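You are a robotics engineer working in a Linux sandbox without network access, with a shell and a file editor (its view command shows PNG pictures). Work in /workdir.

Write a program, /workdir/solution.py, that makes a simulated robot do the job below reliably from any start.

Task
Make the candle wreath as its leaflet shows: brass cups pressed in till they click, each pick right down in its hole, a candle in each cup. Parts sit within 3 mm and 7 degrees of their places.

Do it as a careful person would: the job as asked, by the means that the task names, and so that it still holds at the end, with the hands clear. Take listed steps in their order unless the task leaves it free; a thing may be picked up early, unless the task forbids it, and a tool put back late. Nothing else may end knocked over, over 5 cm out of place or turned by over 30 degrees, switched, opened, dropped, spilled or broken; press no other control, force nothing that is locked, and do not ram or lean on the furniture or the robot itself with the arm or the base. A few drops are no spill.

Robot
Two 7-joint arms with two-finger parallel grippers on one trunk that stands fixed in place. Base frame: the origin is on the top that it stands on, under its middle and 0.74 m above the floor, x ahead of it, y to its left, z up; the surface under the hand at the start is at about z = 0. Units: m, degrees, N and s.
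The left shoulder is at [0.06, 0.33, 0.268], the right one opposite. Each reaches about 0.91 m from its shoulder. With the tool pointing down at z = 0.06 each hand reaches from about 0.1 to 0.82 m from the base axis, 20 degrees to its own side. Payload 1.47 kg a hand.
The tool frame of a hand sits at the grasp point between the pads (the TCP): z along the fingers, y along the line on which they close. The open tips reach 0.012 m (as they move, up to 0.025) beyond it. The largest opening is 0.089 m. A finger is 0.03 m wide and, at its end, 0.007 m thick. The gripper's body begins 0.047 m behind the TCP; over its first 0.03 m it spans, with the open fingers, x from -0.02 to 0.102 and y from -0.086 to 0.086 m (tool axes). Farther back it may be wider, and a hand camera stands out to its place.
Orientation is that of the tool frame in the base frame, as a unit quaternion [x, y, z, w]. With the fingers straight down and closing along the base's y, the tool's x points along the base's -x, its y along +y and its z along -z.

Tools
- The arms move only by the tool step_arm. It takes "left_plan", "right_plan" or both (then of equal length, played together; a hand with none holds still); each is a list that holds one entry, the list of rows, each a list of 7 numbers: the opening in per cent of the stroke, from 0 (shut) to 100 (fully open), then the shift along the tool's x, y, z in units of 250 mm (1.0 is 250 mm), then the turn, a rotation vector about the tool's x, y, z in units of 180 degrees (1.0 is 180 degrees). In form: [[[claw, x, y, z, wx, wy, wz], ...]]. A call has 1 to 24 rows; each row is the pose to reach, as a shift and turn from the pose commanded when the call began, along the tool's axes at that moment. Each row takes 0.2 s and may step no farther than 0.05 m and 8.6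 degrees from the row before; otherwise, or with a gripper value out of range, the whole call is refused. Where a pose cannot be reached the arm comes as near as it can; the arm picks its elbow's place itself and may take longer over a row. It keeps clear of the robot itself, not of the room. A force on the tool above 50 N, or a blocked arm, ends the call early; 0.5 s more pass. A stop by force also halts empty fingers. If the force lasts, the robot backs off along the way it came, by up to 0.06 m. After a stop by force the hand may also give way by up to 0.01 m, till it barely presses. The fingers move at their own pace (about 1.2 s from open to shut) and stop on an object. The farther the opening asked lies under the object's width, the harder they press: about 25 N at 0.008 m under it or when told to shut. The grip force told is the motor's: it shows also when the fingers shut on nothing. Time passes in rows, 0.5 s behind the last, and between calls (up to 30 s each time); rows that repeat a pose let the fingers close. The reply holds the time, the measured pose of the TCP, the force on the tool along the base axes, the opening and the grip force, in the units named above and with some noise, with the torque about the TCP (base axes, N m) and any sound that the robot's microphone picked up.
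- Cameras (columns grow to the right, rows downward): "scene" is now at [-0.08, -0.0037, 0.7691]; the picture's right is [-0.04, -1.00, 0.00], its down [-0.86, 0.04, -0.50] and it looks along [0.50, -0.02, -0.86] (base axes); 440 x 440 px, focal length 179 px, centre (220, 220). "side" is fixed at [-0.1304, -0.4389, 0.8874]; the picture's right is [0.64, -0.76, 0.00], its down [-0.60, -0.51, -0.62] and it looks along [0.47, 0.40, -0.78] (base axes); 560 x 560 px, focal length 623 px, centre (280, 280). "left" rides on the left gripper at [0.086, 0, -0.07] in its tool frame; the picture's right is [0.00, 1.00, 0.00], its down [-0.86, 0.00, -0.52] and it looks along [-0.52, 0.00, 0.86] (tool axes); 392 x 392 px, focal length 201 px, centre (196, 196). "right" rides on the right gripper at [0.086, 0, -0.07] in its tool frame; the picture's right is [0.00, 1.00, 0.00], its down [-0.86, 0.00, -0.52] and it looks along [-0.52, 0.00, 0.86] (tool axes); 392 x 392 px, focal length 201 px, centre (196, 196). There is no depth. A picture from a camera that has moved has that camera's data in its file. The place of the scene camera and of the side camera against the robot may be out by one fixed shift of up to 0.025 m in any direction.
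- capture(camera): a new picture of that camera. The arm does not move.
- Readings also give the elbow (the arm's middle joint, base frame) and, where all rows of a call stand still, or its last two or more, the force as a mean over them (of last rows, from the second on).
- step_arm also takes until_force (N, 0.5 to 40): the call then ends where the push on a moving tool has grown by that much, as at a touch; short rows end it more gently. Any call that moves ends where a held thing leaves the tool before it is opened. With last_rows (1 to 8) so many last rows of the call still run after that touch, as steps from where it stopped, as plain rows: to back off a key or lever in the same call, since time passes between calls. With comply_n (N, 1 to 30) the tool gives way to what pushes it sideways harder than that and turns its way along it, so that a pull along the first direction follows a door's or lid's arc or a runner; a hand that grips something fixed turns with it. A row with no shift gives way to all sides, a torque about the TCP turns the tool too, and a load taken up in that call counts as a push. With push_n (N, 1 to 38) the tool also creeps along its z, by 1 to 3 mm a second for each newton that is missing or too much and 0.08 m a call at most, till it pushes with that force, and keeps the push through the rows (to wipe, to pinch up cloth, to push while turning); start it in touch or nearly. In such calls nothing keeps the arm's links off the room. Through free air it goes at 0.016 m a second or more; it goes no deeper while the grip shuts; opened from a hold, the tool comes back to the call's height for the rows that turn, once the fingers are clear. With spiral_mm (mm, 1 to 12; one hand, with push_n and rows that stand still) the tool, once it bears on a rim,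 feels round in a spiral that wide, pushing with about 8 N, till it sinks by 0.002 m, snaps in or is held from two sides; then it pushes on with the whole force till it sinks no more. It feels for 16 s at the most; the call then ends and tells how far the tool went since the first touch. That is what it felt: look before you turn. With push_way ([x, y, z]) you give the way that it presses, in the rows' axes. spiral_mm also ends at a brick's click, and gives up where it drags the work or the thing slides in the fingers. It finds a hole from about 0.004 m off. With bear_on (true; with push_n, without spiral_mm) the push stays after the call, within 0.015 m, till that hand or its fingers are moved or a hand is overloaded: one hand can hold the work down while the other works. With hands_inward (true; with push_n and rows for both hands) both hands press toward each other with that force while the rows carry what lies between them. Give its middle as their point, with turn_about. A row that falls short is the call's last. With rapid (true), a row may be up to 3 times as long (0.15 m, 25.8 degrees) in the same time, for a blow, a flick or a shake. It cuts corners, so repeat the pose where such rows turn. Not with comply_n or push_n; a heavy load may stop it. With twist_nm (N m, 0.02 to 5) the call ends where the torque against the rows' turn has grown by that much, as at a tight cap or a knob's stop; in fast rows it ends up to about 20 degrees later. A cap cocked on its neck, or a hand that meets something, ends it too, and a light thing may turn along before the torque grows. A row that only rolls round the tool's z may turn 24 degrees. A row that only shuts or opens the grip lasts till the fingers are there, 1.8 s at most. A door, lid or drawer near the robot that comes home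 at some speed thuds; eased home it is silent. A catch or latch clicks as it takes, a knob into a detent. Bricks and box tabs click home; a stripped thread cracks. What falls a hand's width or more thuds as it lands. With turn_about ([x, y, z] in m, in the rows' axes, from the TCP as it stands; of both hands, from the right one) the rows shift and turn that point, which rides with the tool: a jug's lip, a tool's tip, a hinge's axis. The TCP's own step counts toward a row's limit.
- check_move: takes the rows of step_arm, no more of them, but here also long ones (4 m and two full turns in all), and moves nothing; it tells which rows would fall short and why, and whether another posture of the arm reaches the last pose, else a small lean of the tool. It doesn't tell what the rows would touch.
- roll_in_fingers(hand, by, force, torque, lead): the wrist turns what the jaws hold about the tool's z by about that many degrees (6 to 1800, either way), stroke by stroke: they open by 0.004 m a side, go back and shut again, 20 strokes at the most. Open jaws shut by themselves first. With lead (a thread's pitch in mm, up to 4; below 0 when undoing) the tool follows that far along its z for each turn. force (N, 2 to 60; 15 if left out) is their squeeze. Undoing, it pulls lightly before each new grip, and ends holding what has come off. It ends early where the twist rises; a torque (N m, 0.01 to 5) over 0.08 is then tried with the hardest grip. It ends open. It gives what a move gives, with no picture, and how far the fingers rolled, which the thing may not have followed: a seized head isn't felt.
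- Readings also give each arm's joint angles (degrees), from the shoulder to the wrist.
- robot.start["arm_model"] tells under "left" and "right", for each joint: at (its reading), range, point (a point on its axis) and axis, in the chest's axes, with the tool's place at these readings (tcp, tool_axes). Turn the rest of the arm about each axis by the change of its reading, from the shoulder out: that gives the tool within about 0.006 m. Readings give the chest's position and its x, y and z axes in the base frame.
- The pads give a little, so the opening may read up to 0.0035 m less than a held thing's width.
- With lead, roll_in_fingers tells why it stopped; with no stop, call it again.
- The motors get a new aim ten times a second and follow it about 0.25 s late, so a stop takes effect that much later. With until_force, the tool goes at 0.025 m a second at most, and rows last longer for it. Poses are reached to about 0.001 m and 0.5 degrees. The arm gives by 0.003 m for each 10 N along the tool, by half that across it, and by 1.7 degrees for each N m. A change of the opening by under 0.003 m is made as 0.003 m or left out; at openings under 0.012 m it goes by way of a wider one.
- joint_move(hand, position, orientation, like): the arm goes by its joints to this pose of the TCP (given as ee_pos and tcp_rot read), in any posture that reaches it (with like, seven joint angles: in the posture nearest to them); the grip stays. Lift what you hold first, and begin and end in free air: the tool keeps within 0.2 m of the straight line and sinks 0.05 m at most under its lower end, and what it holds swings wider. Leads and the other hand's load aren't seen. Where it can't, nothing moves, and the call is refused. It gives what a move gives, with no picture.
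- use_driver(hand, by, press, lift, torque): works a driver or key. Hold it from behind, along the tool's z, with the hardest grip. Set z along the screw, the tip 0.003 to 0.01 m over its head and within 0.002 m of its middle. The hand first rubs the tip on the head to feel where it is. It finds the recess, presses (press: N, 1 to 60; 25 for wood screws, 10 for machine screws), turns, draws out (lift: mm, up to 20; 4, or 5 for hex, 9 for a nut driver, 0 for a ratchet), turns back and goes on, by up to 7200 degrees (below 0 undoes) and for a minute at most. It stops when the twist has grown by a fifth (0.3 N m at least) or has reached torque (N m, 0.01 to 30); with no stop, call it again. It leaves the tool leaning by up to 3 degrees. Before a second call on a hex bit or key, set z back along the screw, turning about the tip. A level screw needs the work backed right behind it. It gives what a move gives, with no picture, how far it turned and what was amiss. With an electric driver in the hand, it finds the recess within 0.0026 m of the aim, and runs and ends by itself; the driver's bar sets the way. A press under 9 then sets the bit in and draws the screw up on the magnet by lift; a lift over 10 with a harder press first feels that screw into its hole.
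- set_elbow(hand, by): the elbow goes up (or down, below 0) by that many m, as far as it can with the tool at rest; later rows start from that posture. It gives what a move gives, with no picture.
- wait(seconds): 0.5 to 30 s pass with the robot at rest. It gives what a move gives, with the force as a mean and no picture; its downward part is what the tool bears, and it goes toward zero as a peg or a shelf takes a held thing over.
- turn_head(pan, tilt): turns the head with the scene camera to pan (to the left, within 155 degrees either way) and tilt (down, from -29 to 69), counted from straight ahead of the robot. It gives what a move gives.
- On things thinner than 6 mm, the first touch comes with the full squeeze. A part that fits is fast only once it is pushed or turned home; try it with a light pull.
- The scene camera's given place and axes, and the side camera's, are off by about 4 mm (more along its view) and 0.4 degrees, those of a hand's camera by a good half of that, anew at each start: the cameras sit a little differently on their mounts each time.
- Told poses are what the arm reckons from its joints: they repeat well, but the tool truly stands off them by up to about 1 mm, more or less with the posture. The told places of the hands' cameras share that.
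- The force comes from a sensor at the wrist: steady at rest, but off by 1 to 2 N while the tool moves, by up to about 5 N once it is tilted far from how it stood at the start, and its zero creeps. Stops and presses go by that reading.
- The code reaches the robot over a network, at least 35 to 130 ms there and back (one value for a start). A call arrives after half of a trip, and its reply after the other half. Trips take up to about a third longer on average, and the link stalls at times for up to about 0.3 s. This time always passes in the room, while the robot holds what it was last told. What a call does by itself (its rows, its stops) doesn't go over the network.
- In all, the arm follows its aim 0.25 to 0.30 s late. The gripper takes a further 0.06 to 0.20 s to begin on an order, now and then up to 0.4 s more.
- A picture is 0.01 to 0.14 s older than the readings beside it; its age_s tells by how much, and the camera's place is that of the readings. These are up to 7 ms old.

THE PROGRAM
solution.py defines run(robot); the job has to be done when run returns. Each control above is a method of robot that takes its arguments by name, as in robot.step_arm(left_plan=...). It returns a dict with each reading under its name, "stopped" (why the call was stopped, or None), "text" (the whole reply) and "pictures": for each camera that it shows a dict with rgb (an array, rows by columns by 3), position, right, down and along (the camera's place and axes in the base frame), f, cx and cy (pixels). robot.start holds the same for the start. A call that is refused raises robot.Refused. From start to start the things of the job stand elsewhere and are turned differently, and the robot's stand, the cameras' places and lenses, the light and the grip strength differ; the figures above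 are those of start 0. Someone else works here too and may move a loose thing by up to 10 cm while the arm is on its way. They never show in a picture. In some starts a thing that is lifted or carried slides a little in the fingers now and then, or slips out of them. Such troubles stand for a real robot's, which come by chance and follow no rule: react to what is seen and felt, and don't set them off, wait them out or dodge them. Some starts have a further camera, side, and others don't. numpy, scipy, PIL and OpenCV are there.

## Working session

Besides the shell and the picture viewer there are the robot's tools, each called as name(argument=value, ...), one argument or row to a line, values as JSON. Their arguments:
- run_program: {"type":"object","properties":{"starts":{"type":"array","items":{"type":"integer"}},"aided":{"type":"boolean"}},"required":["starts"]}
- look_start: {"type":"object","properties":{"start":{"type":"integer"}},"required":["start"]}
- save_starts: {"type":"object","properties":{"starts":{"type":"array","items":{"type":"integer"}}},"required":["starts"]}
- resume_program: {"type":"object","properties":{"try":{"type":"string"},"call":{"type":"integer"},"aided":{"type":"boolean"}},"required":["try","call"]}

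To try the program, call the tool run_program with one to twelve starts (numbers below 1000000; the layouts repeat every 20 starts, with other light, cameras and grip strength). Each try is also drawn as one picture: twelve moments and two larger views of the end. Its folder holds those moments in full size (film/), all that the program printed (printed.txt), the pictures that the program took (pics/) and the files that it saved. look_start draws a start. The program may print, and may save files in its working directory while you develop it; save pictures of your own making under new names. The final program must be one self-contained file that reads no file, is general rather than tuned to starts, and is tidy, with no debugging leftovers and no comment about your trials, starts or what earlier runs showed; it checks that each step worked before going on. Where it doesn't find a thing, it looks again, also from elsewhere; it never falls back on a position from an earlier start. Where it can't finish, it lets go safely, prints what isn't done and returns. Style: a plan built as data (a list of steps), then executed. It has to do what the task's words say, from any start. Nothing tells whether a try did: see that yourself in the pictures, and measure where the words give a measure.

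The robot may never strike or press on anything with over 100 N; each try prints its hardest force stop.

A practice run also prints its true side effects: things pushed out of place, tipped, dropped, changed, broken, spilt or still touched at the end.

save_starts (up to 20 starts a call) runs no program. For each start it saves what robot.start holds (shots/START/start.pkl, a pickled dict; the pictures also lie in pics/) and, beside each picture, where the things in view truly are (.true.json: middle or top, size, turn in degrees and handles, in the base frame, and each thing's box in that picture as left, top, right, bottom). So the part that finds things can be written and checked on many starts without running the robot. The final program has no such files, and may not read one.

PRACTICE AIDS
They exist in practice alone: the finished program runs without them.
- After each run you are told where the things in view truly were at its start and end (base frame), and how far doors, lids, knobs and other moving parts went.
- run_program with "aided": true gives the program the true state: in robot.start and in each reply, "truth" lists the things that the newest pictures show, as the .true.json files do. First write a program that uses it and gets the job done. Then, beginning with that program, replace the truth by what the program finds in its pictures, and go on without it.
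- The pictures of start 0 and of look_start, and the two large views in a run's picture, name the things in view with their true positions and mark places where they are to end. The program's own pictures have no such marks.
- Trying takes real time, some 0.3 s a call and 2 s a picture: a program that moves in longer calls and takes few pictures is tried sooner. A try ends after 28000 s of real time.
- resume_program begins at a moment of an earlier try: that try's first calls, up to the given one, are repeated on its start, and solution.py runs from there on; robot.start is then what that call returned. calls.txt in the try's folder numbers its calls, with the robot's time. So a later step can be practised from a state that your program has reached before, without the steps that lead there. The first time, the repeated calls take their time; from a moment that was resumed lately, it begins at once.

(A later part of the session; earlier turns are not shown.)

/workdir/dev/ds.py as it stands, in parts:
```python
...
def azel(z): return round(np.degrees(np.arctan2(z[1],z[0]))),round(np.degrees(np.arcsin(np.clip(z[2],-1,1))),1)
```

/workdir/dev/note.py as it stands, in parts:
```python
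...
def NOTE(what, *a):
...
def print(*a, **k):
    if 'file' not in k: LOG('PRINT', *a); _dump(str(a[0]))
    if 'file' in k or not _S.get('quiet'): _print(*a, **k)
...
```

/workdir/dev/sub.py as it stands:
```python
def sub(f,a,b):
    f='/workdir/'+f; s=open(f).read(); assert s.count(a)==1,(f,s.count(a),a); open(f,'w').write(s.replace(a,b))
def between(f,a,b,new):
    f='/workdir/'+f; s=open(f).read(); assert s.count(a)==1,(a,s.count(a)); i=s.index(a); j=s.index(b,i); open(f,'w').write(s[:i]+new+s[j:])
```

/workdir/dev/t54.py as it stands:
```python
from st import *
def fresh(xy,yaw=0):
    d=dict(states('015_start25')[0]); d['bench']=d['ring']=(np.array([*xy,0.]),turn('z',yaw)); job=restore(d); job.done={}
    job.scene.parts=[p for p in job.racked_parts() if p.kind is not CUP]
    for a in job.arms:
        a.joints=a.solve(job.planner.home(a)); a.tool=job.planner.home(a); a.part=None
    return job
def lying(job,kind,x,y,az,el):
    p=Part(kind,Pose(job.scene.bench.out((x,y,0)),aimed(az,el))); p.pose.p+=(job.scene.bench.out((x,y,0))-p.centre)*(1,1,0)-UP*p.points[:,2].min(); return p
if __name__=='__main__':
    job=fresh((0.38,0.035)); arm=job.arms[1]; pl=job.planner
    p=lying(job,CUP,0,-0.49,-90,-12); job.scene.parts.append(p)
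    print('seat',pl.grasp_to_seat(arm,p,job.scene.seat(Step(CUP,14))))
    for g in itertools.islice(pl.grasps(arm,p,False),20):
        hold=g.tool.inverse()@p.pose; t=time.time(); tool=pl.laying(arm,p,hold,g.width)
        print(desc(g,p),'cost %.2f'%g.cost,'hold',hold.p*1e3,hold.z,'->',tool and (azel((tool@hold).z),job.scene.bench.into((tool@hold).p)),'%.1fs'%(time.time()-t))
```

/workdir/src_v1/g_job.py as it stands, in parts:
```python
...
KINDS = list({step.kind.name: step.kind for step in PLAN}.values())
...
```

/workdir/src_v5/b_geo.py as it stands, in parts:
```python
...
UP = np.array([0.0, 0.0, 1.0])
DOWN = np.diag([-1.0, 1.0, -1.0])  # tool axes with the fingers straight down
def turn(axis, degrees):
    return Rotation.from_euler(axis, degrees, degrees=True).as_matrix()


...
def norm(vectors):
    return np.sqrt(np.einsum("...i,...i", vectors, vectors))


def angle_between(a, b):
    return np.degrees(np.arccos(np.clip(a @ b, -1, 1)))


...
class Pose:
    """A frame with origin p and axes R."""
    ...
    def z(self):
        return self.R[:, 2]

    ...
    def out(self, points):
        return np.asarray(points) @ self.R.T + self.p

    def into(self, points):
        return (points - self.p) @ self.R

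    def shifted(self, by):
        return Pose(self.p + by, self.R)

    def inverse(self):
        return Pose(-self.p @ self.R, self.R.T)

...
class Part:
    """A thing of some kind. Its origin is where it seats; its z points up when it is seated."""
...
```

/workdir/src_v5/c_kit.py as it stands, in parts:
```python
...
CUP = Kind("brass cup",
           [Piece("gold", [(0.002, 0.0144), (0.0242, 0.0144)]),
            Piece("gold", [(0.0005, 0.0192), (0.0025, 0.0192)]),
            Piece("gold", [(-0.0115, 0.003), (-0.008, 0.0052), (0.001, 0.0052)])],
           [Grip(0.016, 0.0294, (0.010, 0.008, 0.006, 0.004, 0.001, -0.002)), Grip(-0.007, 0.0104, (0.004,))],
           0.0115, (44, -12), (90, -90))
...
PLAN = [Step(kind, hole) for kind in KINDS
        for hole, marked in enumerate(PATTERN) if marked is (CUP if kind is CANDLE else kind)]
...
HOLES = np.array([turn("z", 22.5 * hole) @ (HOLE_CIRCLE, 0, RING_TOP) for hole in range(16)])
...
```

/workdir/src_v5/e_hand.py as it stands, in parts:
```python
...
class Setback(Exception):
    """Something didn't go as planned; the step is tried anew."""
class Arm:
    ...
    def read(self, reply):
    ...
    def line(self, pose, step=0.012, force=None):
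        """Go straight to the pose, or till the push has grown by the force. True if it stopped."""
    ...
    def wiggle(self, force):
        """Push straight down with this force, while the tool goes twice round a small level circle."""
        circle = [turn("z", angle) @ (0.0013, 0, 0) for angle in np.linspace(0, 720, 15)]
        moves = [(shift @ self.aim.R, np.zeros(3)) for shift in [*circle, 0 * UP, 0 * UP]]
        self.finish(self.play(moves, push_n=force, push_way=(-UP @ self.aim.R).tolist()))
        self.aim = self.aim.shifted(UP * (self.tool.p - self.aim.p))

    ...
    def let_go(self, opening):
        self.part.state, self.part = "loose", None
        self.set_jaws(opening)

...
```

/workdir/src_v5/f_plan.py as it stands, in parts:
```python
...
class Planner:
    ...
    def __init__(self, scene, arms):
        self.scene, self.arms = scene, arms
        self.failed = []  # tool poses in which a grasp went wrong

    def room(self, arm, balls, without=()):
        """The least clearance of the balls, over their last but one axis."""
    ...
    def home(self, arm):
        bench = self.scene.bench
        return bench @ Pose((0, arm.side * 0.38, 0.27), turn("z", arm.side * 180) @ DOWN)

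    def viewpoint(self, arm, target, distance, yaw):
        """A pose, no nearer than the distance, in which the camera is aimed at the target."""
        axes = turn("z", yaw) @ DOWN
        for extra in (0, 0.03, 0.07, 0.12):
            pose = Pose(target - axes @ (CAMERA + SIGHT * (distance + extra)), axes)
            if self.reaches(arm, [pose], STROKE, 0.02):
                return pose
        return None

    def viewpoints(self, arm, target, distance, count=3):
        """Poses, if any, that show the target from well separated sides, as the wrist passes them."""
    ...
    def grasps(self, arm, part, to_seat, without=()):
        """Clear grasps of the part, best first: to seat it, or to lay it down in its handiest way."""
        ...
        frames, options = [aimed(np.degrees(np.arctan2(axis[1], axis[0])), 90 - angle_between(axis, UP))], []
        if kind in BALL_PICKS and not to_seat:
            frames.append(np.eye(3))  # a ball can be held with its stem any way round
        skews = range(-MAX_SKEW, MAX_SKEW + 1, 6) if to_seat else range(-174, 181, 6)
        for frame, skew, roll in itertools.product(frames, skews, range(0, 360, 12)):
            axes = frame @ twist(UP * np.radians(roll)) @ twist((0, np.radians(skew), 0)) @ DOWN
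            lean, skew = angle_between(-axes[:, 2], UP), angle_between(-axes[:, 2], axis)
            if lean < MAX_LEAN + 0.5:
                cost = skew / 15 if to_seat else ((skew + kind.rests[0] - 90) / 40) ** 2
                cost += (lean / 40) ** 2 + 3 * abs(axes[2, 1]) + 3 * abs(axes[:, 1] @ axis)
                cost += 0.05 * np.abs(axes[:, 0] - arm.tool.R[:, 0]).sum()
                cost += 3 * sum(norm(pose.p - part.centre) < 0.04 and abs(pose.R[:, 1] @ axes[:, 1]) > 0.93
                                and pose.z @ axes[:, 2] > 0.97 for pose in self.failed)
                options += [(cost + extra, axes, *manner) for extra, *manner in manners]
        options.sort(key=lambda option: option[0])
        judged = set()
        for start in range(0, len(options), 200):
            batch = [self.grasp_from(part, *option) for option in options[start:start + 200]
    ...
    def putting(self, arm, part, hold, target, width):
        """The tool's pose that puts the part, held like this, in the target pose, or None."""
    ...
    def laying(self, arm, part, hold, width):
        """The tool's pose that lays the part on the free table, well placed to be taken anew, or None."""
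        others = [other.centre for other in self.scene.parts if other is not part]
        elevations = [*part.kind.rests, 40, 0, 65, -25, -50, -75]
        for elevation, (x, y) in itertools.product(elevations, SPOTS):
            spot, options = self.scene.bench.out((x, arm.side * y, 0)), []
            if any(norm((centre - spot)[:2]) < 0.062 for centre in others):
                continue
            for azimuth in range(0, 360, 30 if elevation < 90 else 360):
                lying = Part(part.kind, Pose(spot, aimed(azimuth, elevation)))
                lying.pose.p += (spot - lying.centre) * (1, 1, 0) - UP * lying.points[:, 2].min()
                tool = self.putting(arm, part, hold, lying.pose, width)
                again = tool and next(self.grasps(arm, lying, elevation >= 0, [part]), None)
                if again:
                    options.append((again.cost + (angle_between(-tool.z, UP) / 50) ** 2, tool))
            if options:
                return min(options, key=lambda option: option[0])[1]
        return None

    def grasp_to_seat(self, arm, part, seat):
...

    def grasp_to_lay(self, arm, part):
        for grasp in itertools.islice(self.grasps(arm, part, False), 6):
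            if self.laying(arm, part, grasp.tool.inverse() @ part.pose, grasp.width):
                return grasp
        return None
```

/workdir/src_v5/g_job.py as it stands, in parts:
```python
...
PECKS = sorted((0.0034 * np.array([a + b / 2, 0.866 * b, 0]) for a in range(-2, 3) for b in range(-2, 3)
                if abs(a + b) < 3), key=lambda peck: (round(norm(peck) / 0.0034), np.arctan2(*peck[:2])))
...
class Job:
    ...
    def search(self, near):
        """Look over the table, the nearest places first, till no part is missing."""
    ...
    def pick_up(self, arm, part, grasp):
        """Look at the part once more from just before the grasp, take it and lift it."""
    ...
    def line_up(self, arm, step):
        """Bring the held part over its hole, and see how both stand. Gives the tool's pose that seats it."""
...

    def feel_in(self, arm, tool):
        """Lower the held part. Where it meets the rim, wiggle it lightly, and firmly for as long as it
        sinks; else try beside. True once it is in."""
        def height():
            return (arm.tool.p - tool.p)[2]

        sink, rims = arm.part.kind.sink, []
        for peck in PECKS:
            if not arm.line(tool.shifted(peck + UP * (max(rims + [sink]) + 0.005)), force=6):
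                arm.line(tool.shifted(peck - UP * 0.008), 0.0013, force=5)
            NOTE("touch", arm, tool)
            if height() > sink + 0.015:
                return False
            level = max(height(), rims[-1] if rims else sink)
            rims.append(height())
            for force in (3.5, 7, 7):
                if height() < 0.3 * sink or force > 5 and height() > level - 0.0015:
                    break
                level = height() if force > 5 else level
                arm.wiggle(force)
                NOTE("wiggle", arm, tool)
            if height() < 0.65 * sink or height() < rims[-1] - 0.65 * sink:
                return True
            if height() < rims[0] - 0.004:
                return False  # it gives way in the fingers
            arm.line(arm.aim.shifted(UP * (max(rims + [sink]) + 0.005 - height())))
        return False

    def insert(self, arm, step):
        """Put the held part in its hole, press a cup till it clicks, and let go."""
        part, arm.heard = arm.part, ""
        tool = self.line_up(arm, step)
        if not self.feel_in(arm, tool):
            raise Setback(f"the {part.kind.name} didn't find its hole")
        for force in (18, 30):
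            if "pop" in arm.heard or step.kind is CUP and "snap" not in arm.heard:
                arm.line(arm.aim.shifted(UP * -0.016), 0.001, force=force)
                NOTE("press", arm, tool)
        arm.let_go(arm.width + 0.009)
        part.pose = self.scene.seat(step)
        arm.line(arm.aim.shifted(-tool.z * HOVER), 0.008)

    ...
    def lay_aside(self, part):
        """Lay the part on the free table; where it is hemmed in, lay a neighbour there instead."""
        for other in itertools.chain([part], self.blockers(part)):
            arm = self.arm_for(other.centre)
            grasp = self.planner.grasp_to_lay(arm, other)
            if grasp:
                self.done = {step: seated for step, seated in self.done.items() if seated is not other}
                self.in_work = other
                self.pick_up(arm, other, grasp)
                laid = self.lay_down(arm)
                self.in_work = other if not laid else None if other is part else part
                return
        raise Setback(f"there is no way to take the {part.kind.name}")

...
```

View /workdir/v/m2.png

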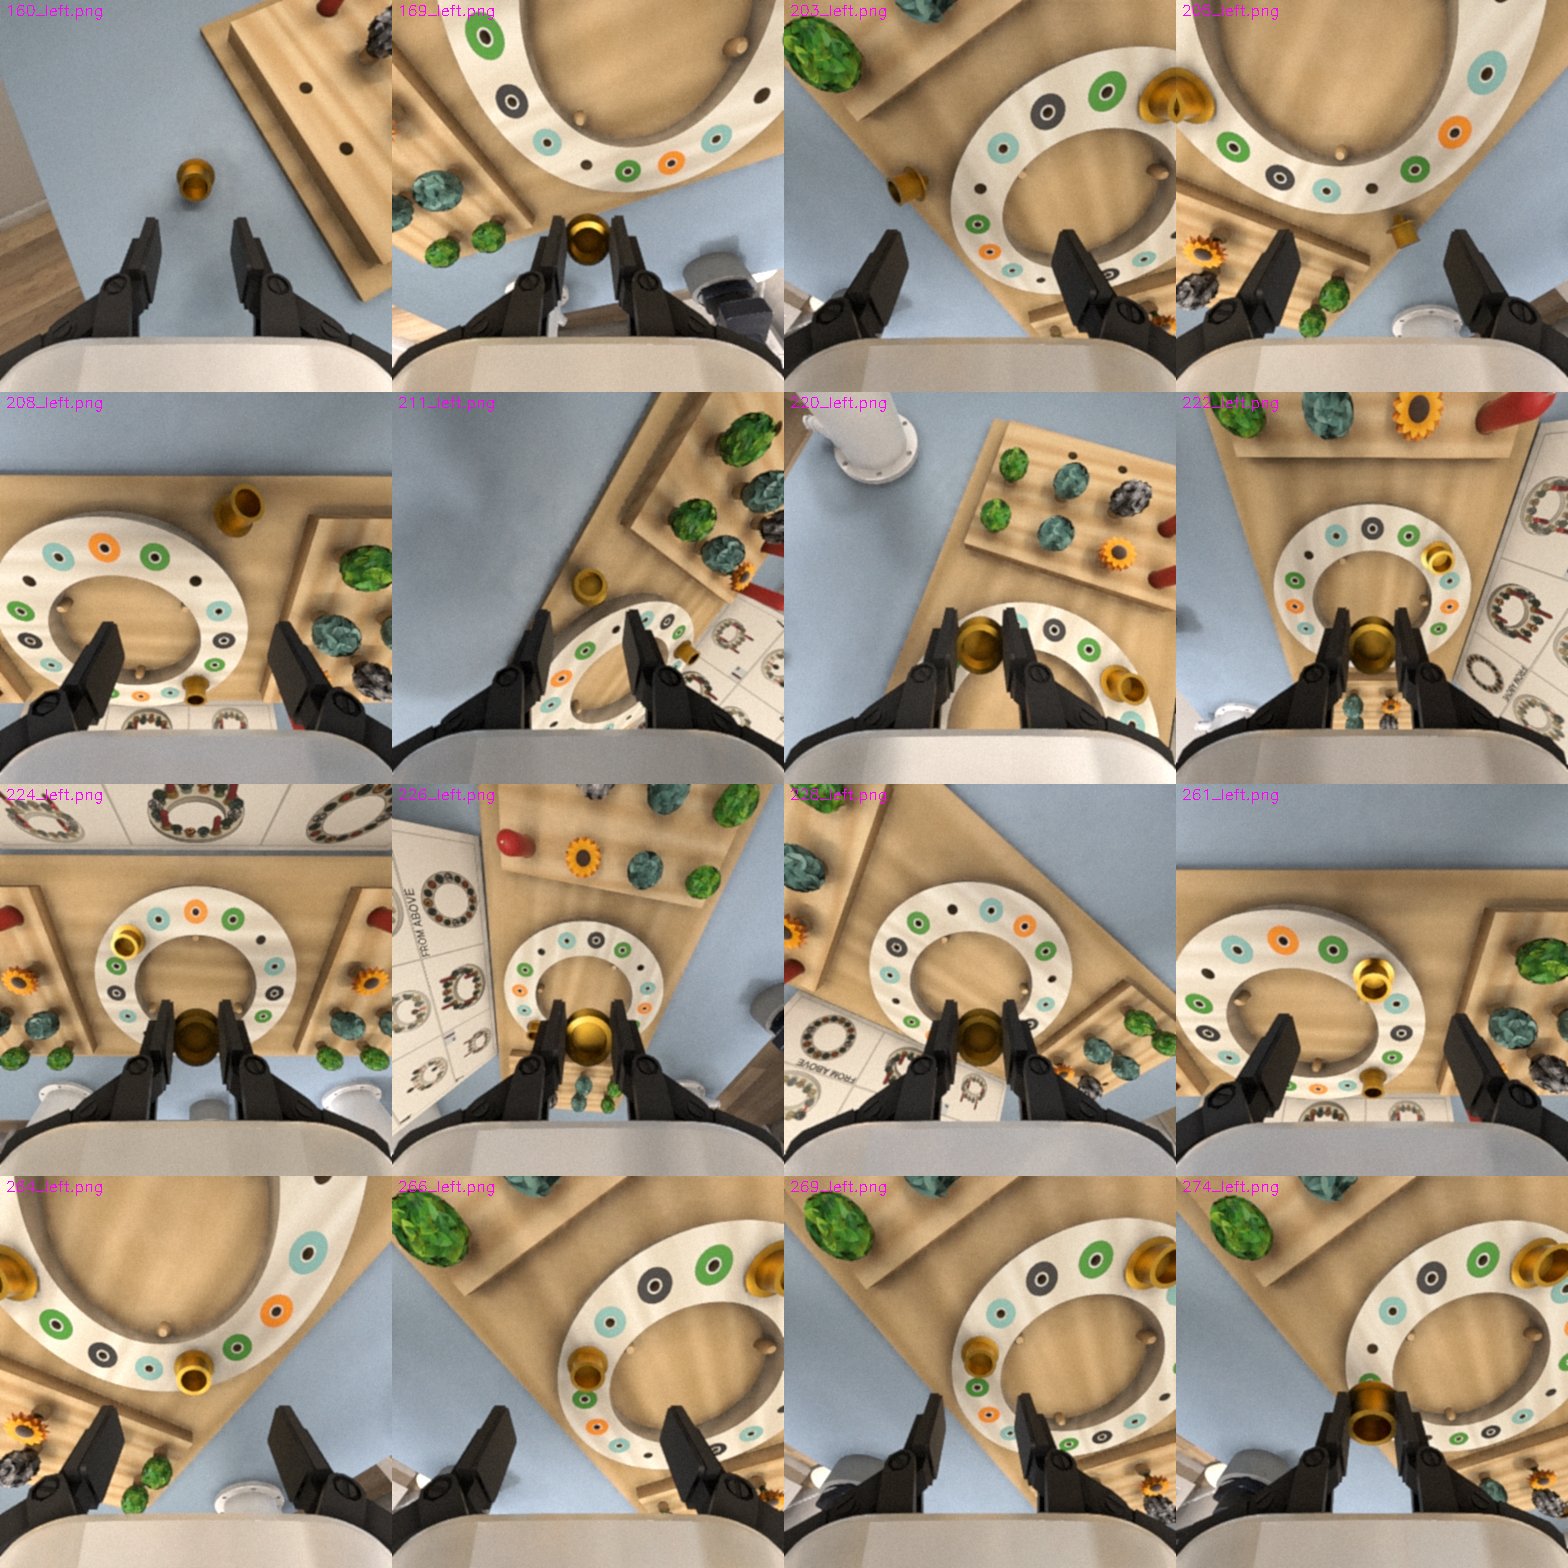

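```bash
cd /workdir; export OMP_NUM_THREADS=1; cat > dev/t56.py <<'EOF'
import glob,re,sys
rows=[]
for f in sorted(glob.glob('/workdir/runs/0*/log.txt')):
    run=f.split('/')[-2]
    if run[:3] not in sys.argv[1].split(','): continue
    kind=None; cur=None
    for l in open(f):
        t=l.split('] ',1)[-1].strip()
        if t.startswith('== step'): kind=t.split()[3]
        elif t.startswith('pick'): cur=dict(run=run,state=t.split()[1],t=[],w=0,p=[],hand='',snap=False,kind=kind)
        elif cur is None: continue
        elif t.startswith('grip'): cur['grip']=' '.join(t.split()[1:10])
        elif t.startswith('hand'):
            cur['hand']=re.sub(r' op .*','',t)[5:]
            if cur not in rows and kind=='brass': rows.append(cur)
        elif t.startswith('touch'): cur['t'].append(re.search(r'\(.*?\)',t).group())
        elif t.startswith('wiggle'): cur['w']+=1
        elif t.startswith('press'): cur['p'].append(re.search(r'\(.*?\)',t).group())
        elif 'snap' in t: cur['snap']=True
for r in rows:
    print(r['run'][:3]+r['run'][9:],r['state'][:3],r.get('grip','').replace('opening 0.0','o').replace('eft','').replace('ight',''),r['hand'],'T%d W%d'%(len(r['t']),r['w']),r['t'][0] if r['t'] else '','P%d'%len(r['p']),r['p'][-1] if r['p'] else '','' if r['snap'] else 'NOSNAP')
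EOF
python dev/t56.py 013,015,017 | cut -c1-190
```

```text
01320 loo l o289 skew 0 lean 1 depth 10.5 moved (-0.0 -0.1 3.3) tilt 0.1 0.99 0.74 T1 W1 (0.5 -1.5 8.0) P1 (0.2 -1.1 -3.4) 
01320 loo l o289 skew 6 lean 39 depth 9.7 moved (0.2 -0.1 2.6) tilt 0.2 0.99 0.82 T16 W16 (0.1 -0.9 10.7) P1 (-2.2 -6.8 -2.5) 
01320 loo r o292 skew 36 lean 24 depth 6.1 moved (2.7 0.0 -4.9) tilt 0.3 0.96 0.81 T19 W19 (0.4 1.0 18.8) P0  NOSNAP
01320 loo r o292 skew 6 lean 38 depth 10.2 moved (-0.2 0.1 0.4) tilt 0.6 0.97 0.84 T1 W0 (0.7 -0.1 1.8) P1 (1.6 -0.2 -0.1) 
01320 loo r o289 skew 0 lean 1 depth 10.2 moved (-0.0 0.2 -1.2) tilt 0.2 0.96 0.22 T1 W1 (0.3 0.1 3.5) P1 (0.7 -0.3 0.5) 
01322 loo l o287 skew 0 lean 2 depth 10.2 moved (-0.3 -0.3 0.8) tilt 0.3 0.95 0.80 T1 W0 (0.2 -0.3 2.5) P1 (-0.1 -0.6 -0.3) 
01322 loo l o292 skew 6 lean 52 depth 10.0 moved (0.3 -0.3 2.4) tilt 0.7 0.97 0.85 T1 W1 (0.1 0.1 7.7) P1 (-0.1 0.8 -2.8) 
01322 loo r o292 skew 0 lean 0 depth 9.9 moved (-0.3 0.4 0.9) tilt 0.1 0.96 0.85 T5 W5 (0.7 0.4 12.0) P1 (-4.3 -1.5 -2.1) 
01322 loo r o292 skew 18 lean 29 depth 6.4 moved (0.4 -0.0 -2.5) tilt 1.2 0.97 0.75 T1 W1 (-0.8 0.4 5.2) P2 (0.3 1.9 0.9) NOSNAP
01327 loo l o287 skew 0 lean 47 depth 9.7 moved (-0.0 -0.2 2.0) tilt 0.9 0.98 0.85 T1 W0 (0.1 0.5 1.5) P1 (-0.0 1.4 -2.7) 
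01327 loo l o29 skew 6 lean 38 depth 8.0 moved (0.1 0.3 1.5) tilt 0.2 0.98 0.76 T1 W0 (-0.5 -0.7 0.4) P1 (-0.8 -1.5 -3.4) 
01327 loo r o287 skew 0 lean 1 depth 10.2 moved (-0.2 -0.3 0.1) tilt 0.1 0.97 0.82 T1 W0 (0.5 0.6 2.1) P1 (0.2 0.7 -0.1) 
01327 loo r o287 skew 12 lean 33 depth 7.8 moved (-0.2 0.1 -0.3) tilt 0.3 0.98 0.66 T1 W0 (-0.1 1.0 1.9) P1 (-0.3 1.2 0.2) 
01329 rac l o293 skew 0 lean 0 depth 10.2 moved (-0.4 0.3 0.6) tilt 0.3 0.95 0.84 T1 W0 (-0.4 -0.3 0.8) P1 (-0.3 -0.1 -1.0) 
01329 rac l o293 skew 0 lean 0 depth 9.7 moved (-0.3 0.2 0.0) tilt 0.4 0.96 0.80 T1 W1 (-0.1 0.2 8.8) P1 (0.1 0.5 -1.1) 
01329 loo r o288 skew 0 lean 1 depth 10.3 moved (-0.1 0.0 1.0) tilt 0.0 0.99 0.74 T1 W0 (-0.4 0.5 1.5) P1 (-0.9 1.2 -1.5) 
01329 loo r o293 skew 0 lean 46 depth 8.2 moved (-0.1 -0.1 1.0) tilt 0.2 0.98 0.83 T1 W1 (-0.1 0.1 7.5) P1 (-0.6 0.0 -2.9) 
01331 loo l o287 skew 12 lean 33 depth 8.1 moved (0.3 -0.1 1.0) tilt 0.8 0.99 0.78 T1 W1 (0.1 -0.7 8.0) P1 (0.3 -1.9 -1.8) 
01331 loo l o292 skew 6 lean 40 depth 9.9 moved (-0.1 -0.3 0.8) tilt 0.7 0.97 0.84 T1 W0 (-0.0 -0.4 1.3) P1 (-0.7 -1.1 -0.8) 
01331 loo r o287 skew 12 lean 17 depth 6.3 moved (-1.0 -0.4 4.0) tilt 1.0 0.97 0.87 T1 W0 (0.1 1.1 -0.0) P1 (0.0 1.1 -7.8) 
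01331 loo r o287 skew 1 lean 2 depth 9.7 moved (-0.1 0.1 1.1) tilt 0.3 0.98 0.83 T1 W0 (0.2 0.8 1.8) P1 (-0.6 0.7 -2.7) 
01332 loo l o287 skew 18 lean 41 depth 4.0 moved (-0.3 0.0 -0.8) tilt 0.0 0.00 0.00 T1 W0 (0.1 0.0 0.8) P1 (0.0 0.6 -5.2) 
01332 loo l o287 skew 1 lean 46 depth 7.6 moved (-0.1 -0.0 2.7) tilt 0.1 0.97 0.84 T1 W1 (0.1 0.2 7.4) P1 (-0.9 0.9 -6.5) 
01332 rac r o293 skew 0 lean 0 depth 9.7 moved (-0.3 0.3 0.4) tilt 0.2 0.96 0.84 T1 W0 (-0.2 0.6 0.8) P1 (-0.4 0.6 -1.5) 
01332 loo r o293 skew 42 lean 2 depth 2.9 moved (0.6 -0.2 -1.5) tilt 2.0 0.98 0.81 T1 W1 (-0.8 1.5 4.4) P1 (-0.9 2.2 2.8) 
01334 loo l o291 skew 0 lean 1 depth 9.6 moved (-0.3 0.2 -0.1) tilt 0.1 0.96 0.77 T1 W0 (0.5 -0.5 2.8) P1 (0.7 0.2 0.3) 
01334 loo l o288 skew 6 lean 39 depth 9.8 moved (0.2 0.1 2.5) tilt 0.3 0.98 0.84 T1 W1 (0.1 0.2 8.1) P1 (0.5 0.4 -3.1) 
01334 loo r o288 skew 0 lean 1 depth 9.4 moved (-0.3 0.2 -0.3) tilt 0.3 0.97 0.83 T1 W0 (0.3 -0.0 2.2) P1 (-0.1 -0.3 0.4) 
01334 loo r o285 skew 0 lean 1 depth 10.1 moved (-0.3 0.2 0.3) tilt 0.1 0.97 0.73 T7 W7 (0.5 0.4 12.4) P1 (3.1 -4.9 -0.7) 
01336 rac l o288 skew 0 lean 0 depth 10.3 moved (-0.2 -0.3 0.3) tilt 0.2 0.95 0.55 T1 W1 (0.7 -0.1 9.6) P1 (-0.1 0.0 -0.5) 
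01336 rac l o291 skew 0 lean 0 depth 9.7 moved (-0.3 -0.4 -0.8) tilt 0.2 0.96 0.83 T4 W4 (0.2 0.0 12.7) P1 (-1.8 4.6 -0.3) 
01336 loo r o288 skew 24 lean 37 depth 5.8 moved (0.3 0.3 -2.2) tilt 2.7 0.94 0.82 T1 W1 (0.7 1.0 10.7) P2 (-0.8 1.0 4.1) NOSNAP
01336 loo r o288 skew 0 lean 44 depth 9.9 moved (-0.1 0.3 -0.0) tilt 0.3 0.98 0.83 T1 W0 (0.0 0.8 1.8) P1 (-0.4 2.1 -0.2) 
01337 loo r o291 skew 18 lean 41 depth 3.9 moved (0.0 0.0 0.0) tilt 0.0 0.00 0.00 T10 W10 (0.3 0.5 11.6) P1 (1.4 5.4 -2.9) 
01337 rac l o291 skew 0 lean 0 depth 10.5 moved (-0.3 0.3 1.2) tilt 0.1 0.96 0.84 T1 W0 (-0.1 -0.1 0.3) P1 (-0.8 0.2 -1.5) 
01337 rac r o291 skew 0 lean 0 depth 9.9 moved (-0.2 -0.1 0.9) tilt 0.3 0.97 0.82 T1 W0 (0.2 0.0 1.8) P1 (-0.1 0.1 -2.2) 
01337 loo l o291 skew 42 lean 17 depth 7.6 moved (1.7 -0.1 -3.0) tilt 2.8 0.93 0.78 T1 W1 (-1.3 -1.8 6.7) P1 (-1.8 -2.9 1.9) 
01339 loo l o288 skew 6 lean 52 depth 10.2 moved (0.2 -0.1 1.9) tilt 0.4 0.99 0.81 T1 W0 (-0.1 0.6 1.5) P1 (0.3 1.0 -1.8) 
01339 loo l o292 skew 0 lean 45 depth 10.3 moved (-0.0 -0.3 3.1) tilt 0.3 0.98 0.86 T1 W0 (-0.4 0.2 0.5) P2 (-1.0 0.4 -3.8) 
01339 loo r o292 skew 0 lean 0 depth 10.0 moved (-0.3 0.1 -0.4) tilt 0.0 0.97 0.83 T1 W0 (-0.1 0.2 2.9) P1 (0.1 0.2 -0.5) 
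01339 loo r o288 skew 0 lean 46 depth 10.2 moved (-0.1 0.1 1.4) tilt 0.1 0.99 0.76 T1 W1 (-0.1 -0.1 7.7) P2 (-0.6 0.2 -2.4) 
01521 loo l o293 skew 6 lean 41 depth 10.0 moved (0.2 0.0 1.8) tilt 0.4 0.99 0.78 T1 W0 (0.4 -0.8 1.6) P1 (-1.1 -1.4 -1.8) 
01521 loo l o288 skew 0 lean 46 depth 9.9 moved (-0.1 0.2 3.4) tilt 0.1 0.98 0.76 T1 W1 (-0.3 -0.4 7.2) P1 (-1.2 -2.2 -4.5) 
01521 loo r o293 skew 42 lean 10 depth 9.6 moved (0.1 0.0 0.2) tilt 0.1 0.93 0.05 T1 W0 (-0.8 -0.7 3.4) P2 (-0.9 -1.1 0.5) 
01521 loo r o288 skew 36 lean 11 depth 7.8 moved (-1.8 0.2 -1.3) tilt 0.3 0.96 0.85 T1 W0 (0.8 0.9 2.7) P1 (-0.0 1.1 0.8) 
01523 loo l o292 skew 0 lean 46 depth 9.9 moved (-0.1 -0.2 0.6) tilt 0.1 0.98 0.80 T1 W1 (0.1 0.9 8.9) P1 (0.4 -1.2 -1.3) 
01523 loo l o292 skew 0 lean 46 depth 9.9 moved (-0.2 -0.1 2.1) tilt 0.3 0.98 0.82 T1 W0 (0.3 -1.3 0.1) P1 (1.0 -2.3 -2.9) 
01523 loo r o292 skew 6 lean 6 depth 9.9 moved (0.1 -0.2 2.0) tilt 0.1 0.97 0.67 T1 W1 (-0.0 0.5 8.2) P1 (-1.0 -0.0 -1.3) 
01523 loo r o289 skew 1 lean 46 depth 8.0 moved (-0.0 -0.1 0.2) tilt 0.1 0.98 0.31 T1 W0 (1.3 0.1 1.1) P1 (1.7 0.2 -2.4) 
01525 rac l o288 skew 6 lean 6 depth 10.1 moved (-0.2 0.2 0.2) tilt 0.2 0.98 0.76 T1 W1 (-0.1 0.1 9.0) P1 (-0.3 -0.9 -0.4) 
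01525 loo l o292 skew 0 lean 2 depth 9.9 moved (-0.2 0.4 1.6) tilt 0.1 0.97 0.84 T1 W0 (0.2 -0.9 1.5) P1 (-0.5 -1.9 -0.9) 
01525 loo r o292 skew 12 lean 33 depth 7.9 moved (-0.3 -0.2 -0.9) tilt 1.6 0.96 0.83 T1 W0 (-0.2 0.2 2.4) P1 (-0.5 0.4 0.5) 
01525 loo r o292 skew 30 lean 17 depth 7.8 moved (-1.0 0.2 -0.6) tilt 0.3 0.97 0.87 T1 W0 (0.4 0.1 2.7) P1 (0.3 -1.0 0.7) 
01528 loo l o292 skew 24 lean 20 depth 7.7 moved (-1.0 -0.6 -0.4) tilt 0.1 0.95 0.84 T1 W1 (0.1 0.6 9.1) P1 (-0.6 -0.3 1.3) 
01528 loo l o288 skew 0 lean 46 depth 9.8 moved (-0.0 -0.1 2.1) tilt 0.3 0.98 0.85 T1 W0 (-1.0 0.6 -0.2) P2 (-1.3 0.4 -3.6) 
01528 rac r o292 skew 0 lean 0 depth 9.9 moved (-0.4 -0.0 -0.0) tilt 0.1 0.95 0.85 T1 W0 (-0.0 0.2 1.2) P1 (-0.1 -0.1 -1.6) 
01528 loo r o292 skew 6 lean 6 depth 10.2 moved (-0.2 0.0 0.3) tilt 0.5 0.97 0.69 T1 W0 (0.0 -0.1 1.7) P1 (0.2 -0.3 -0.6) 
01530 rac l o289 skew 0 lean 0 depth 9.8 moved (-0.2 -0.1 0.8) tilt 0.2 0.98 0.84 T1 W0 (-0.0 0.1 0.8) P1 (0.1 0.2 -1.9) 
01530 rac r o291 skew 0 lean 0 depth 10.2 moved (-0.4 0.1 0.6) tilt 0.0 0.95 0.71 T1 W0 (-0.1 0.4 0.6) P1 (-0.1 -0.1 -0.8) 
01530 loo r o289 skew 30 lean 19 depth 9.6 moved (0.3 -0.1 0.8) tilt 0.7 0.97 0.74 T1 W0 (0.1 -0.8 2.6) P2 (0.1 -1.7 -0.4) 
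01533 loo l o283 skew 6 lean 40 depth 10.2 moved (0.2 -0.1 2.1) tilt 0.4 0.99 0.67 T1 W1 (0.4 0.1 6.6) P1 (0.7 1.2 -2.0) 
01533 loo l o291 skew 0 lean 51 depth 7.6 moved (-0.5 -0.1 -1.9) tilt 0.3 0.96 0.83 T1 W0 (0.6 -0.3 2.0) P1 (0.3 0.2 -1.1) 
01533 loo r o283 skew 42 lean 20 depth 8.0 moved (-1.0 -0.2 -1.0) tilt 0.6 0.93 0.17 T1 W0 (-0.1 -1.3 1.3) P2 (-0.0 -1.6 -1.8) 
01533 loo r o288 skew 24 lean 23 depth 7.6 moved (-1.6 -0.0 -0.7) tilt 0.6 0.96 0.85 T1 W0 (0.2 0.1 1.4) P1 (0.5 -0.7 -0.3) 
01535 loo l o288 skew 0 lean 3 depth 10.4 moved (-0.3 0.3 0.9) tilt 0.2 0.96 0.82 T1 W1 (0.3 0.1 9.8) P1 (1.2 0.6 -1.2) 
01535 loo l o288 skew 6 lean 53 depth 7.8 moved (0.1 0.0 1.2) tilt 0.8 0.98 0.86 T1 W0 (0.4 0.9 1.1) P2 (0.1 0.2 -2.9) NOSNAP
01535 loo r o293 skew 1 lean 3 depth 10.1 moved (-0.1 0.1 1.7) tilt 0.0 0.98 0.73 T1 W0 (-0.2 0.5 1.3) P1 (-0.7 1.6 -2.3) 
01535 loo r o288 skew 0 lean 48 depth 7.8 moved (0.0 0.1 0.3) tilt 0.6 0.98 0.84 T1 W0 (-0.2 1.3 1.6) P1 (-1.3 1.6 -3.2) 
01538 rac l o289 skew 0 lean 0 depth 10.1 moved (-0.2 0.1 0.0) tilt 0.6 0.98 0.79 T1 W0 (0.2 0.5 1.7) P1 (0.2 0.6 -0.3) 
01538 loo l o292 skew 12 lean 32 depth 8.1 moved (0.7 -0.1 3.4) tilt 0.3 0.97 0.86 T1 W0 (0.1 0.3 0.5) P1 (0.2 0.3 -3.8) 
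01538 rac r o292 skew 0 lean 0 depth 10.2 moved (-0.2 0.1 0.4) tilt 0.2 0.98 0.82 T1 W0 (0.1 0.7 1.4) P1 (-0.3 0.1 -1.0) 
01538 loo r o292 skew 0 lean 0 depth 9.8 moved (-0.3 0.1 0.8) tilt 0.0 0.97 0.78 T1 W0 (0.1 0.1 1.9) P1 (0.5 -0.1 -1.9) 
01740 rac l o292 skew 6 lean 6 depth 10.4 moved (0.1 0.2 -2.0) tilt 0.2 0.97 0.39 T1 W2 (0.3 -0.4 3.5) P1 (0.2 -0.4 1.9) 
01740 loo l o292 skew 0 lean 2 depth 10.0 moved (-0.1 0.3 1.7) tilt 0.1 0.98 0.85 T1 W0 (0.2 -0.6 1.0) P1 (0.3 -1.0 -2.7) 
01740 loo r o288 skew 42 lean 17 depth 9.4 moved (-0.8 0.0 -0.8) tilt 0.6 0.97 0.86 T1 W1 (-0.4 0.7 8.8) P1 (-0.3 -0.8 0.2) 
01740 loo r o292 skew 24 lean 25 depth 4.1 moved (0.4 0.1 1.2) tilt 1.3 0.97 0.78 T1 W0 (-0.7 0.7 1.5) P1 (-1.6 1.5 -1.6) 
01749 rac l o291 skew 0 lean 0 depth 9.8 moved (-0.3 -0.2 0.3) tilt 0.1 0.97 0.84 T1 W0 (-0.1 -0.4 1.0) P1 (0.1 -0.4 -1.4) 
01749 rac l o291 skew 0 lean 0 depth 10.0 moved (-0.3 -0.1 0.4) tilt 0.0 0.97 0.84 T1 W0 (-0.5 -0.1 0.6) P1 (-0.5 0.0 -1.5) 
01749 loo r o288 skew 0 lean 1 depth 9.8 moved (-0.3 0.1 0.8) tilt 0.2 0.96 0.83 T1 W0 (0.4 -0.0 1.6) P1 (0.5 0.5 -2.1) 
01749 loo r o288 skew 6 lean 40 depth 10.6 moved (0.1 0.1 0.7) tilt 0.2 0.94 0.08 T1 W0 (0.9 -0.3 2.2) P1 (2.3 -0.5 0.4) 
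01751 loo l o293 skew 6 lean 53 depth 9.7 moved (0.1 -0.0 0.8) tilt 0.8 0.98 0.85 T1 W0 (0.4 0.8 1.7) P1 (-0.0 1.7 -1.5) 
01751 loo l o289 skew 6 lean 40 depth 10.4 moved (0.3 0.2 3.1) tilt 0.3 0.99 0.86 T1 W0 (-0.5 0.2 0.4) P2 (-0.2 -0.0 -3.0) 
01751 loo r o289 skew 24 lean 26 depth 8.9 moved (0.4 -0.1 0.2) tilt 0.8 0.94 0.82 T1 W1 (0.2 1.2 9.6) P2 (0.3 0.5 2.3) NOSNAP
01751 loo r o289 skew 0 lean 2 depth 10.2 moved (-0.1 -0.0 1.6) tilt 0.1 0.98 0.80 T1 W0 (0.1 1.0 2.0) P1 (-0.5 1.9 -1.9) 
01754 loo l o288 skew 0 lean 1 depth 9.8 moved (-0.5 -0.2 -0.2) tilt 0.2 0.94 0.82 T1 W0 (0.4 -0.7 3.3) P1 (-0.4 -0.8 -0.7) 
01754 loo l o288 skew 6 lean 40 depth 9.8 moved (0.2 -0.2 2.6) tilt 0.1 0.98 0.85 T1 W0 (-0.9 0.2 0.3) P2 (-0.4 -0.4 -2.5) NOSNAP
01754 loo r o288 skew 0 lean 1 depth 10.1 moved (-0.2 -0.4 0.1) tilt 0.2 0.96 0.82 T1 W0 (0.1 0.6 2.3) P1 (0.5 0.8 -1.1) 
01754 loo r o291 skew 0 lean 0 depth 10.2 moved (-0.0 -0.2 -0.9) tilt 0.1 0.96 0.28 T1 W0 (0.5 0.4 3.4) P1 (0.6 0.7 0.0) 
01758 rac l o287 skew 0 lean 0 depth 9.8 moved (-0.2 0.1 -0.3) tilt 0.4 0.98 0.80 T1 W0 (-0.2 0.2 1.8) P1 (-0.0 0.3 0.1) 
01758 loo l o293 skew 0 lean 2 depth 9.9 moved (-0.5 -0.2 -0.1) tilt 0.5 0.93 0.84 T1 W0 (-0.0 -0.3 3.1) P1 (-0.4 -0.9 -1.2) 
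01758 rac r o293 skew 0 lean 0 depth 10.1 moved (-0.4 -0.1 1.1) tilt 0.1 0.94 0.84 T1 W0 (-0.3 0.1 0.4) P1 (-0.1 -0.3 -1.3) 
01758 loo r o287 skew 0 lean 0 depth 9.4 moved (-0.1 0.0 0.7) tilt 0.3 0.98 0.54 T1 W1 (0.7 -1.6 11.2) P1 (0.9 0.1 -1.6) 
```

```bash
cd /workdir; cat > dev/t57.py <<'EOF'
# insertions in final-build runs: the calls between the look over the hole and the next joint move / picture
import glob,sys
for f in sorted(glob.glob('/workdir/runs/*/calls.txt')):
    run=f.split('/')[-2]
    if run[:3] not in sys.argv[1].split(','): continue
    C=[l.split() for l in open(f)]; out=[]; n=0
    for i,c in enumerate(C):
        if c[3]=='step_arm': n+=1
        else:
            if n>=11:
                T=[float(C[j][1])-float(C[j-1][1]) for j in range(i-n,i)]
                out.append('@%d(%ss):%d steps/%d wiggles'%(i-n+1,C[i-n][1],n,sum(3.9<t<4.25 for t in T)))
            n=0
    print(run,len(C),out)
EOF
python dev/t57.py 016,019,020
```

```text
016_start40 429 ['@126(234.7s):17 steps/5 wiggles']
016_start41 520 []
016_start43 440 []
016_start45 367 []
016_start47 444 []
016_start48 431 []
016_start49 410 []
016_start51 606 ['@146(265.9s):33 steps/8 wiggles', '@411(785.4s):51 steps/13 wiggles', '@489(937.4s):47 steps/12 wiggles', '@563(1076.2s):17 steps/5 wiggles']
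016_start52 432 []
016_start54 415 []
016_start56 429 []
016_start58 409 []
019_start60 396 []
019_start61 586 []
019_start63 416 []
019_start65 372 []
019_start68 443 []
019_start70 350 []
019_start71 428 []
019_start72 438 []
019_start74 416 []
019_start77 404 []
019_start78 408 []
019_start79 446 []
020_start62 399 []
020_start64 439 []
020_start66 398 []
020_start67 774 ['@140(258.7s):28 steps/8 wiggles', '@194(364.0s):27 steps/7 wiggles']
020_start69 416 []
020_start73 392 []
020_start75 419 []
020_start76 401 []
020_start81 728 []
020_start88 468 []
020_start91 438 []
020_start98 390 []
```

```bash
cd /workdir/dev; export OMP_NUM_THREADS=1; python - <<'EOF'
from sub import *
sub('src/f_plan.py','''        self.failed = []  # tool poses in which a grasp went wrong
''','''        self.failed = []  # tool poses in which a grasp went wrong
        self.unhandy = []  # parts as they lay when they had to be laid anew
''')
sub('src/f_plan.py','''                cost = skew / 15 if to_seat else ((skew + kind.rests[0] - 90) / 40) ** 2
''','''                uplift = 0.3 * axes[:, 0] @ axis  # on this side, the camera rises as the part is righted
                cost = skew / 15 if to_seat else ((skew + kind.rests[0] - 90) / 40) ** 2 - uplift
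''')
sub('src/f_plan.py','''                tool = self.putting(arm, part, hold, lying.pose, width)
                again''','''                if any(old.kind is part.kind and norm(old.centre - lying.centre) < 0.02
                       and angle_between(old.pose.z, lying.pose.z) < 20 for old in self.unhandy):
                    continue
                tool = self.putting(arm, part, hold, lying.pose, width)
                again''')
between('src/f_plan.py','''    def grasp_to_lay(self, arm, part):''','''        return None

''','''    def grasp_to_lay(self, arm, part):
        """The best grasp to lay the part down with. One that leaves it pointing down counts for less."""
        options = [(np.inf, None)]
        for grasp in itertools.islice(self.grasps(arm, part, False), 6):
            if any(cost <= grasp.cost for cost, _ in options):
                break
            hold = grasp.tool.inverse() @ part.pose
            if tool := self.laying(arm, part, hold, grasp.width):
                options.append((grasp.cost + 2 * ((tool @ hold).z[2] < -0.1), grasp))
        return min(options, key=lambda option: option[0])[1]
XXXX''')
s=open('/workdir/src/f_plan.py').read(); s=s.replace('XXXX        return None\n',''); open('/workdir/src/f_plan.py','w').write(s)
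sub('src/g_job.py','''                self.in_work = other
                self.pick_up(arm, other, grasp)
''','''                self.in_work = other
                self.planner.unhandy.append(Part(other.kind, other.pose))
                self.pick_up(arm, other, grasp)
''')
between('src/g_job.py','''    def feel_in(self, arm, tool):''','''        arm.let_go(arm.width + 0.009)
        part.pose = self.scene.seat(step)''','''    def feel_in(self, arm, tool):
        """Lower the held part. Where it meets the rim, wiggle it lightly, and firmly for as long as it
        sinks; else try beside. Gives the number of places it took to get it in, or None."""
        def height():
            return (arm.tool.p - tool.p)[2]

        sink, rims = arm.part.kind.sink, []
        for peck in PECKS:
            if not arm.line(tool.shifted(peck + UP * (max(rims + [sink]) + 0.005)), force=6):
                arm.line(tool.shifted(peck - UP * 0.008), 0.0013, force=5)
            NOTE("touch", arm, tool)
            if height() > sink + 0.015:
                return None
            level = max(height(), rims[-1] if rims else sink)
            rims.append(height())
            for force in (3.5, 7, 7):
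                if height() < 0.3 * sink or force > 5 and height() > level - 0.0015:
                    break
                level = height() if force > 5 else level
                arm.wiggle(force)
                NOTE("wiggle", arm, tool)
            if height() < max(rims) - 0.6 * sink or len(rims) == 1 and height() < 0.65 * sink:
                return len(rims)
            if height() < rims[0] - 0.004:
                return None  # it gives way in the fingers
            arm.line(arm.aim.shifted(UP * (max(rims + [sink]) + 0.005 - height())))
        return None

    def insert(self, arm, step):
        """Put the held part in its hole, press a cup till it clicks, and let go."""
        def loose_cup():
            return step.kind is CUP and "snap" not in arm.heard

        part, arm.heard = arm.part, ""
        tool = self.line_up(arm, step)
        pecks = self.feel_in(arm, tool)
        for force in (18, 30):
            if pecks and (loose_cup() or "pop" in arm.heard):
                arm.line(arm.aim.shifted(UP * -0.016), 0.001, force=force)
                NOTE("press", arm, tool)
        if not pecks or pecks > 1 and loose_cup():  # pecking may have tipped it in the fingers
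            raise Setback(f"the {part.kind.name} didn't find its hole")
''')
EOF
cd /workdir; ./build.sh; tail -22 src/f_plan.py; cat > dev/t58.py <<'EOF'
# ideal-physics check: how many lay-downs till a lying part can be seated
from t54 import *
from collections import Counter
BEN=[(0.38,0.035),(0.33,-0.015),(0.33,-0.065),(0.33,-0.115),(0.33,0.085),(0.38,0.085),(0.38,-0.065)]
def trial(job,kind,side,x,y,az,el,rng):
    arm=job.arms[0 if side>0 else 1]; pl=job.planner; pl.unhandy=[]; pl.failed=[]
    arm.tool=pl.home(arm); p=lying(job,kind,x,side*y,az,el); job.scene.parts.append(p); log=[]
    steps=[s for s in PLAN if s.kind is kind]; steps=[s for s in steps if HOLES[s.hole][1]*side>-0.01] or steps
    seat=job.scene.seat(steps[rng.integers(len(steps))])
    try:
        for n in range(6):
            if pl.grasp_to_seat(arm,p,seat): return n,log
            g=pl.grasp_to_lay(arm,p)
            if not g: return 'nograsp',log
            pl.unhandy.append(Part(kind,p.pose)); hold=g.tool.inverse()@p.pose; arm.tool=g.tool; p.state='held'
            tool=pl.laying(arm,p,hold,g.width); p.state='loose'
            if not tool: return 'nolay',log
            q=tool@hold; a,e=azel(q.z); c=job.scene.bench.into(Part(kind,q).centre)
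            rests=[*kind.rests,*kind.perches]; e=min(rests,key=lambda r:abs(r-e))
            p.pose=lying(job,kind,c[0]+rng.normal()*0.0015,c[1]+rng.normal()*0.0015,a+rng.normal()*5,e).pose; log.append('c%.1f az%d el%d'%(g.cost,a,e))
            arm.tool=Pose(arm.tool.p,turn('z',rng.uniform(0,360))@DOWN)
        return 'loop',log
    finally: job.scene.parts.remove(p)
rng=np.random.default_rng(int(sys.argv[1])); kind={k.name.split()[0]:k for k in KINDS}[sys.argv[2]]; tot=Counter(); t0=time.time()
if kind is CUP:
    job=fresh(BEN[0]); print('known',[trial(job,CUP,-1,x,0.49,az,-12,rng) for x in (0,0.08) for az in (-90,-92)],flush=True)
while time.time()-t0<float(sys.argv[3]):
    b=BEN[rng.integers(len(BEN))]; job=fresh(b); side=rng.choice([1,-1,-1]); x=rng.uniform(-0.1,0.1); y=rng.uniform(0.43,0.52); az=rng.uniform(-180,180)
    el=rng.choice([-12,-12,-12,44,-90] if kind is CUP else [*kind.rests,*kind.perches]); t=time.time()
    r,log=trial(job,kind,side,x,y,az,el,rng); tot[(int(el),r)]+=1
    if r not in (0,1) and (r!=2 or el!=-90): print(b,side,'%.2f %.2f az%d el%d'%(x,y,az,el),r,log,'%.0fs'%(time.time()-t),flush=True)
print(sorted(tot.items(),key=str))
EOF
python dev/t58.py 1 brass 500
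```

```text
1598 solution.py
    def grasp_to_seat(self, arm, part, seat):
        tried = []
        for grasp in self.grasps(arm, part, True):
            hold = grasp.tool.inverse() @ part.pose
            if all(norm(hold.p - other.p) > 0.0005 for other in tried):
                tried.append(hold)
                if self.putting(arm, part, hold, seat, grasp.width):
                    return grasp
        return None

    def grasp_to_lay(self, arm, part):
        """The best grasp to lay the part down with. One that leaves it pointing down counts for less."""
        options = [(np.inf, None)]
        for grasp in itertools.islice(self.grasps(arm, part, False), 6):
            if any(cost <= grasp.cost for cost, _ in options):
                break
            hold = grasp.tool.inverse() @ part.pose
            if tool := self.laying(arm, part, hold, grasp.width):
                options.append((grasp.cost + 2 * ((tool @ hold).z[2] < -0.1), grasp))
        return min(options, key=lambda option: option[0])[1]


known [(2, ['c2.6 az60 el-12', 'c2.0 az-120 el44']), (2, ['c2.6 az60 el-12', 'c2.0 az-120 el44']), (2, ['c2.6 az60 el-12', 'c2.0 az-120 el44']), (2, ['c2.6 az60 el-12', 'c2.0 az-120 el44'])]
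(0.33, 0.085) -1 -0.10 0.49 az150 el-90 3 ['c12.3 az-90 el-12', 'c2.5 az60 el-12', 'c2.0 az-120 el44'] 17s
(0.38, -0.065) -1 -0.03 0.49 az-101 el-12 2 ['c2.6 az60 el-12', 'c2.0 az180 el44'] 7s
(0.33, -0.015) -1 -0.01 0.51 az-154 el-12 3 ['c3.4 az-120 el-12', 'c2.6 az60 el-12', 'c2.0 az-150 el44'] 21s
[((-12, 1), 46), ((-12, 2), 1), ((-12, 3), 1), ((-90, 2), 19), ((-90, 3), 1), ((44, 0), 9)]
```

```bash
cd /workdir; export OMP_NUM_THREADS=1; python dev/t58.py 2 sunflower 240; python dev/t58.py 3 boxwood 60;  python dev/t58.py 4 candle 200
```

```text
[((-20, 1), 16), ((-90, 1), 13), ((-90, 2), 5), ((20, 0), 8), ((20, 1), 6), ((55, 0), 17), ((90, 0), 20)]
[((20, 0), 51), ((20, 1), 13)]
(0.33, 0.085) -1 0.05 0.45 az-77 el0 2 ['c6.3 az90 el0', 'c6.3 az30 el0'] 3s
(0.38, 0.085) -1 -0.02 0.46 az-46 el0 2 ['c6.3 az90 el0', 'c6.8 az30 el0'] 3s
(0.33, -0.015) -1 0.01 0.48 az-56 el0 2 ['c6.3 az90 el0', 'c7.0 az175 el90'] 2s
(0.38, 0.085) -1 0.01 0.44 az-71 el0 2 ['c6.3 az90 el0', 'c6.4 az30 el0'] 3s
(0.33, 0.085) -1 -0.05 0.44 az39 el0 2 ['c6.3 az30 el0', 'c6.4 az90 el0'] 3s
(0.33, 0.085) -1 -0.01 0.49 az-47 el0 2 ['c6.3 az90 el0', 'c6.8 az30 el0'] 3s
(0.38, 0.035) 1 0.01 0.48 az-128 el0 3 ['c6.4 az60 el0', 'c6.3 az-90 el0', 'c6.3 az90 el0'] 6s
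[((0, 0), 21), ((0, 1), 61), ((0, 2), 6), ((0, 3), 1), ((40, 0), 89), ((40, 1), 7), ((90, 0), 86)]
```

```bash
cd /workdir; export OMP_NUM_THREADS=1; python dev/t58.py 5 brass 520
```

```text
known [(2, ['c2.6 az60 el-12', 'c2.0 az-120 el44']), (2, ['c2.6 az60 el-12', 'c2.0 az-120 el44']), (2, ['c2.6 az60 el-12', 'c2.0 az-120 el44']), (2, ['c2.6 az60 el-12', 'c2.0 az-120 el44'])]
(0.38, 0.035) -1 -0.09 0.48 az-114 el-12 2 ['c2.8 az60 el-12', 'c1.9 az-120 el44'] 9s
(0.33, -0.015) -1 -0.08 0.51 az-159 el-12 2 ['c3.4 az-120 el-12', 'c2.8 az-150 el44'] 14s
[((-12, 1), 41), ((-12, 2), 2), ((-90, 2), 23), ((44, 0), 18), ((44, 1), 1)]
```

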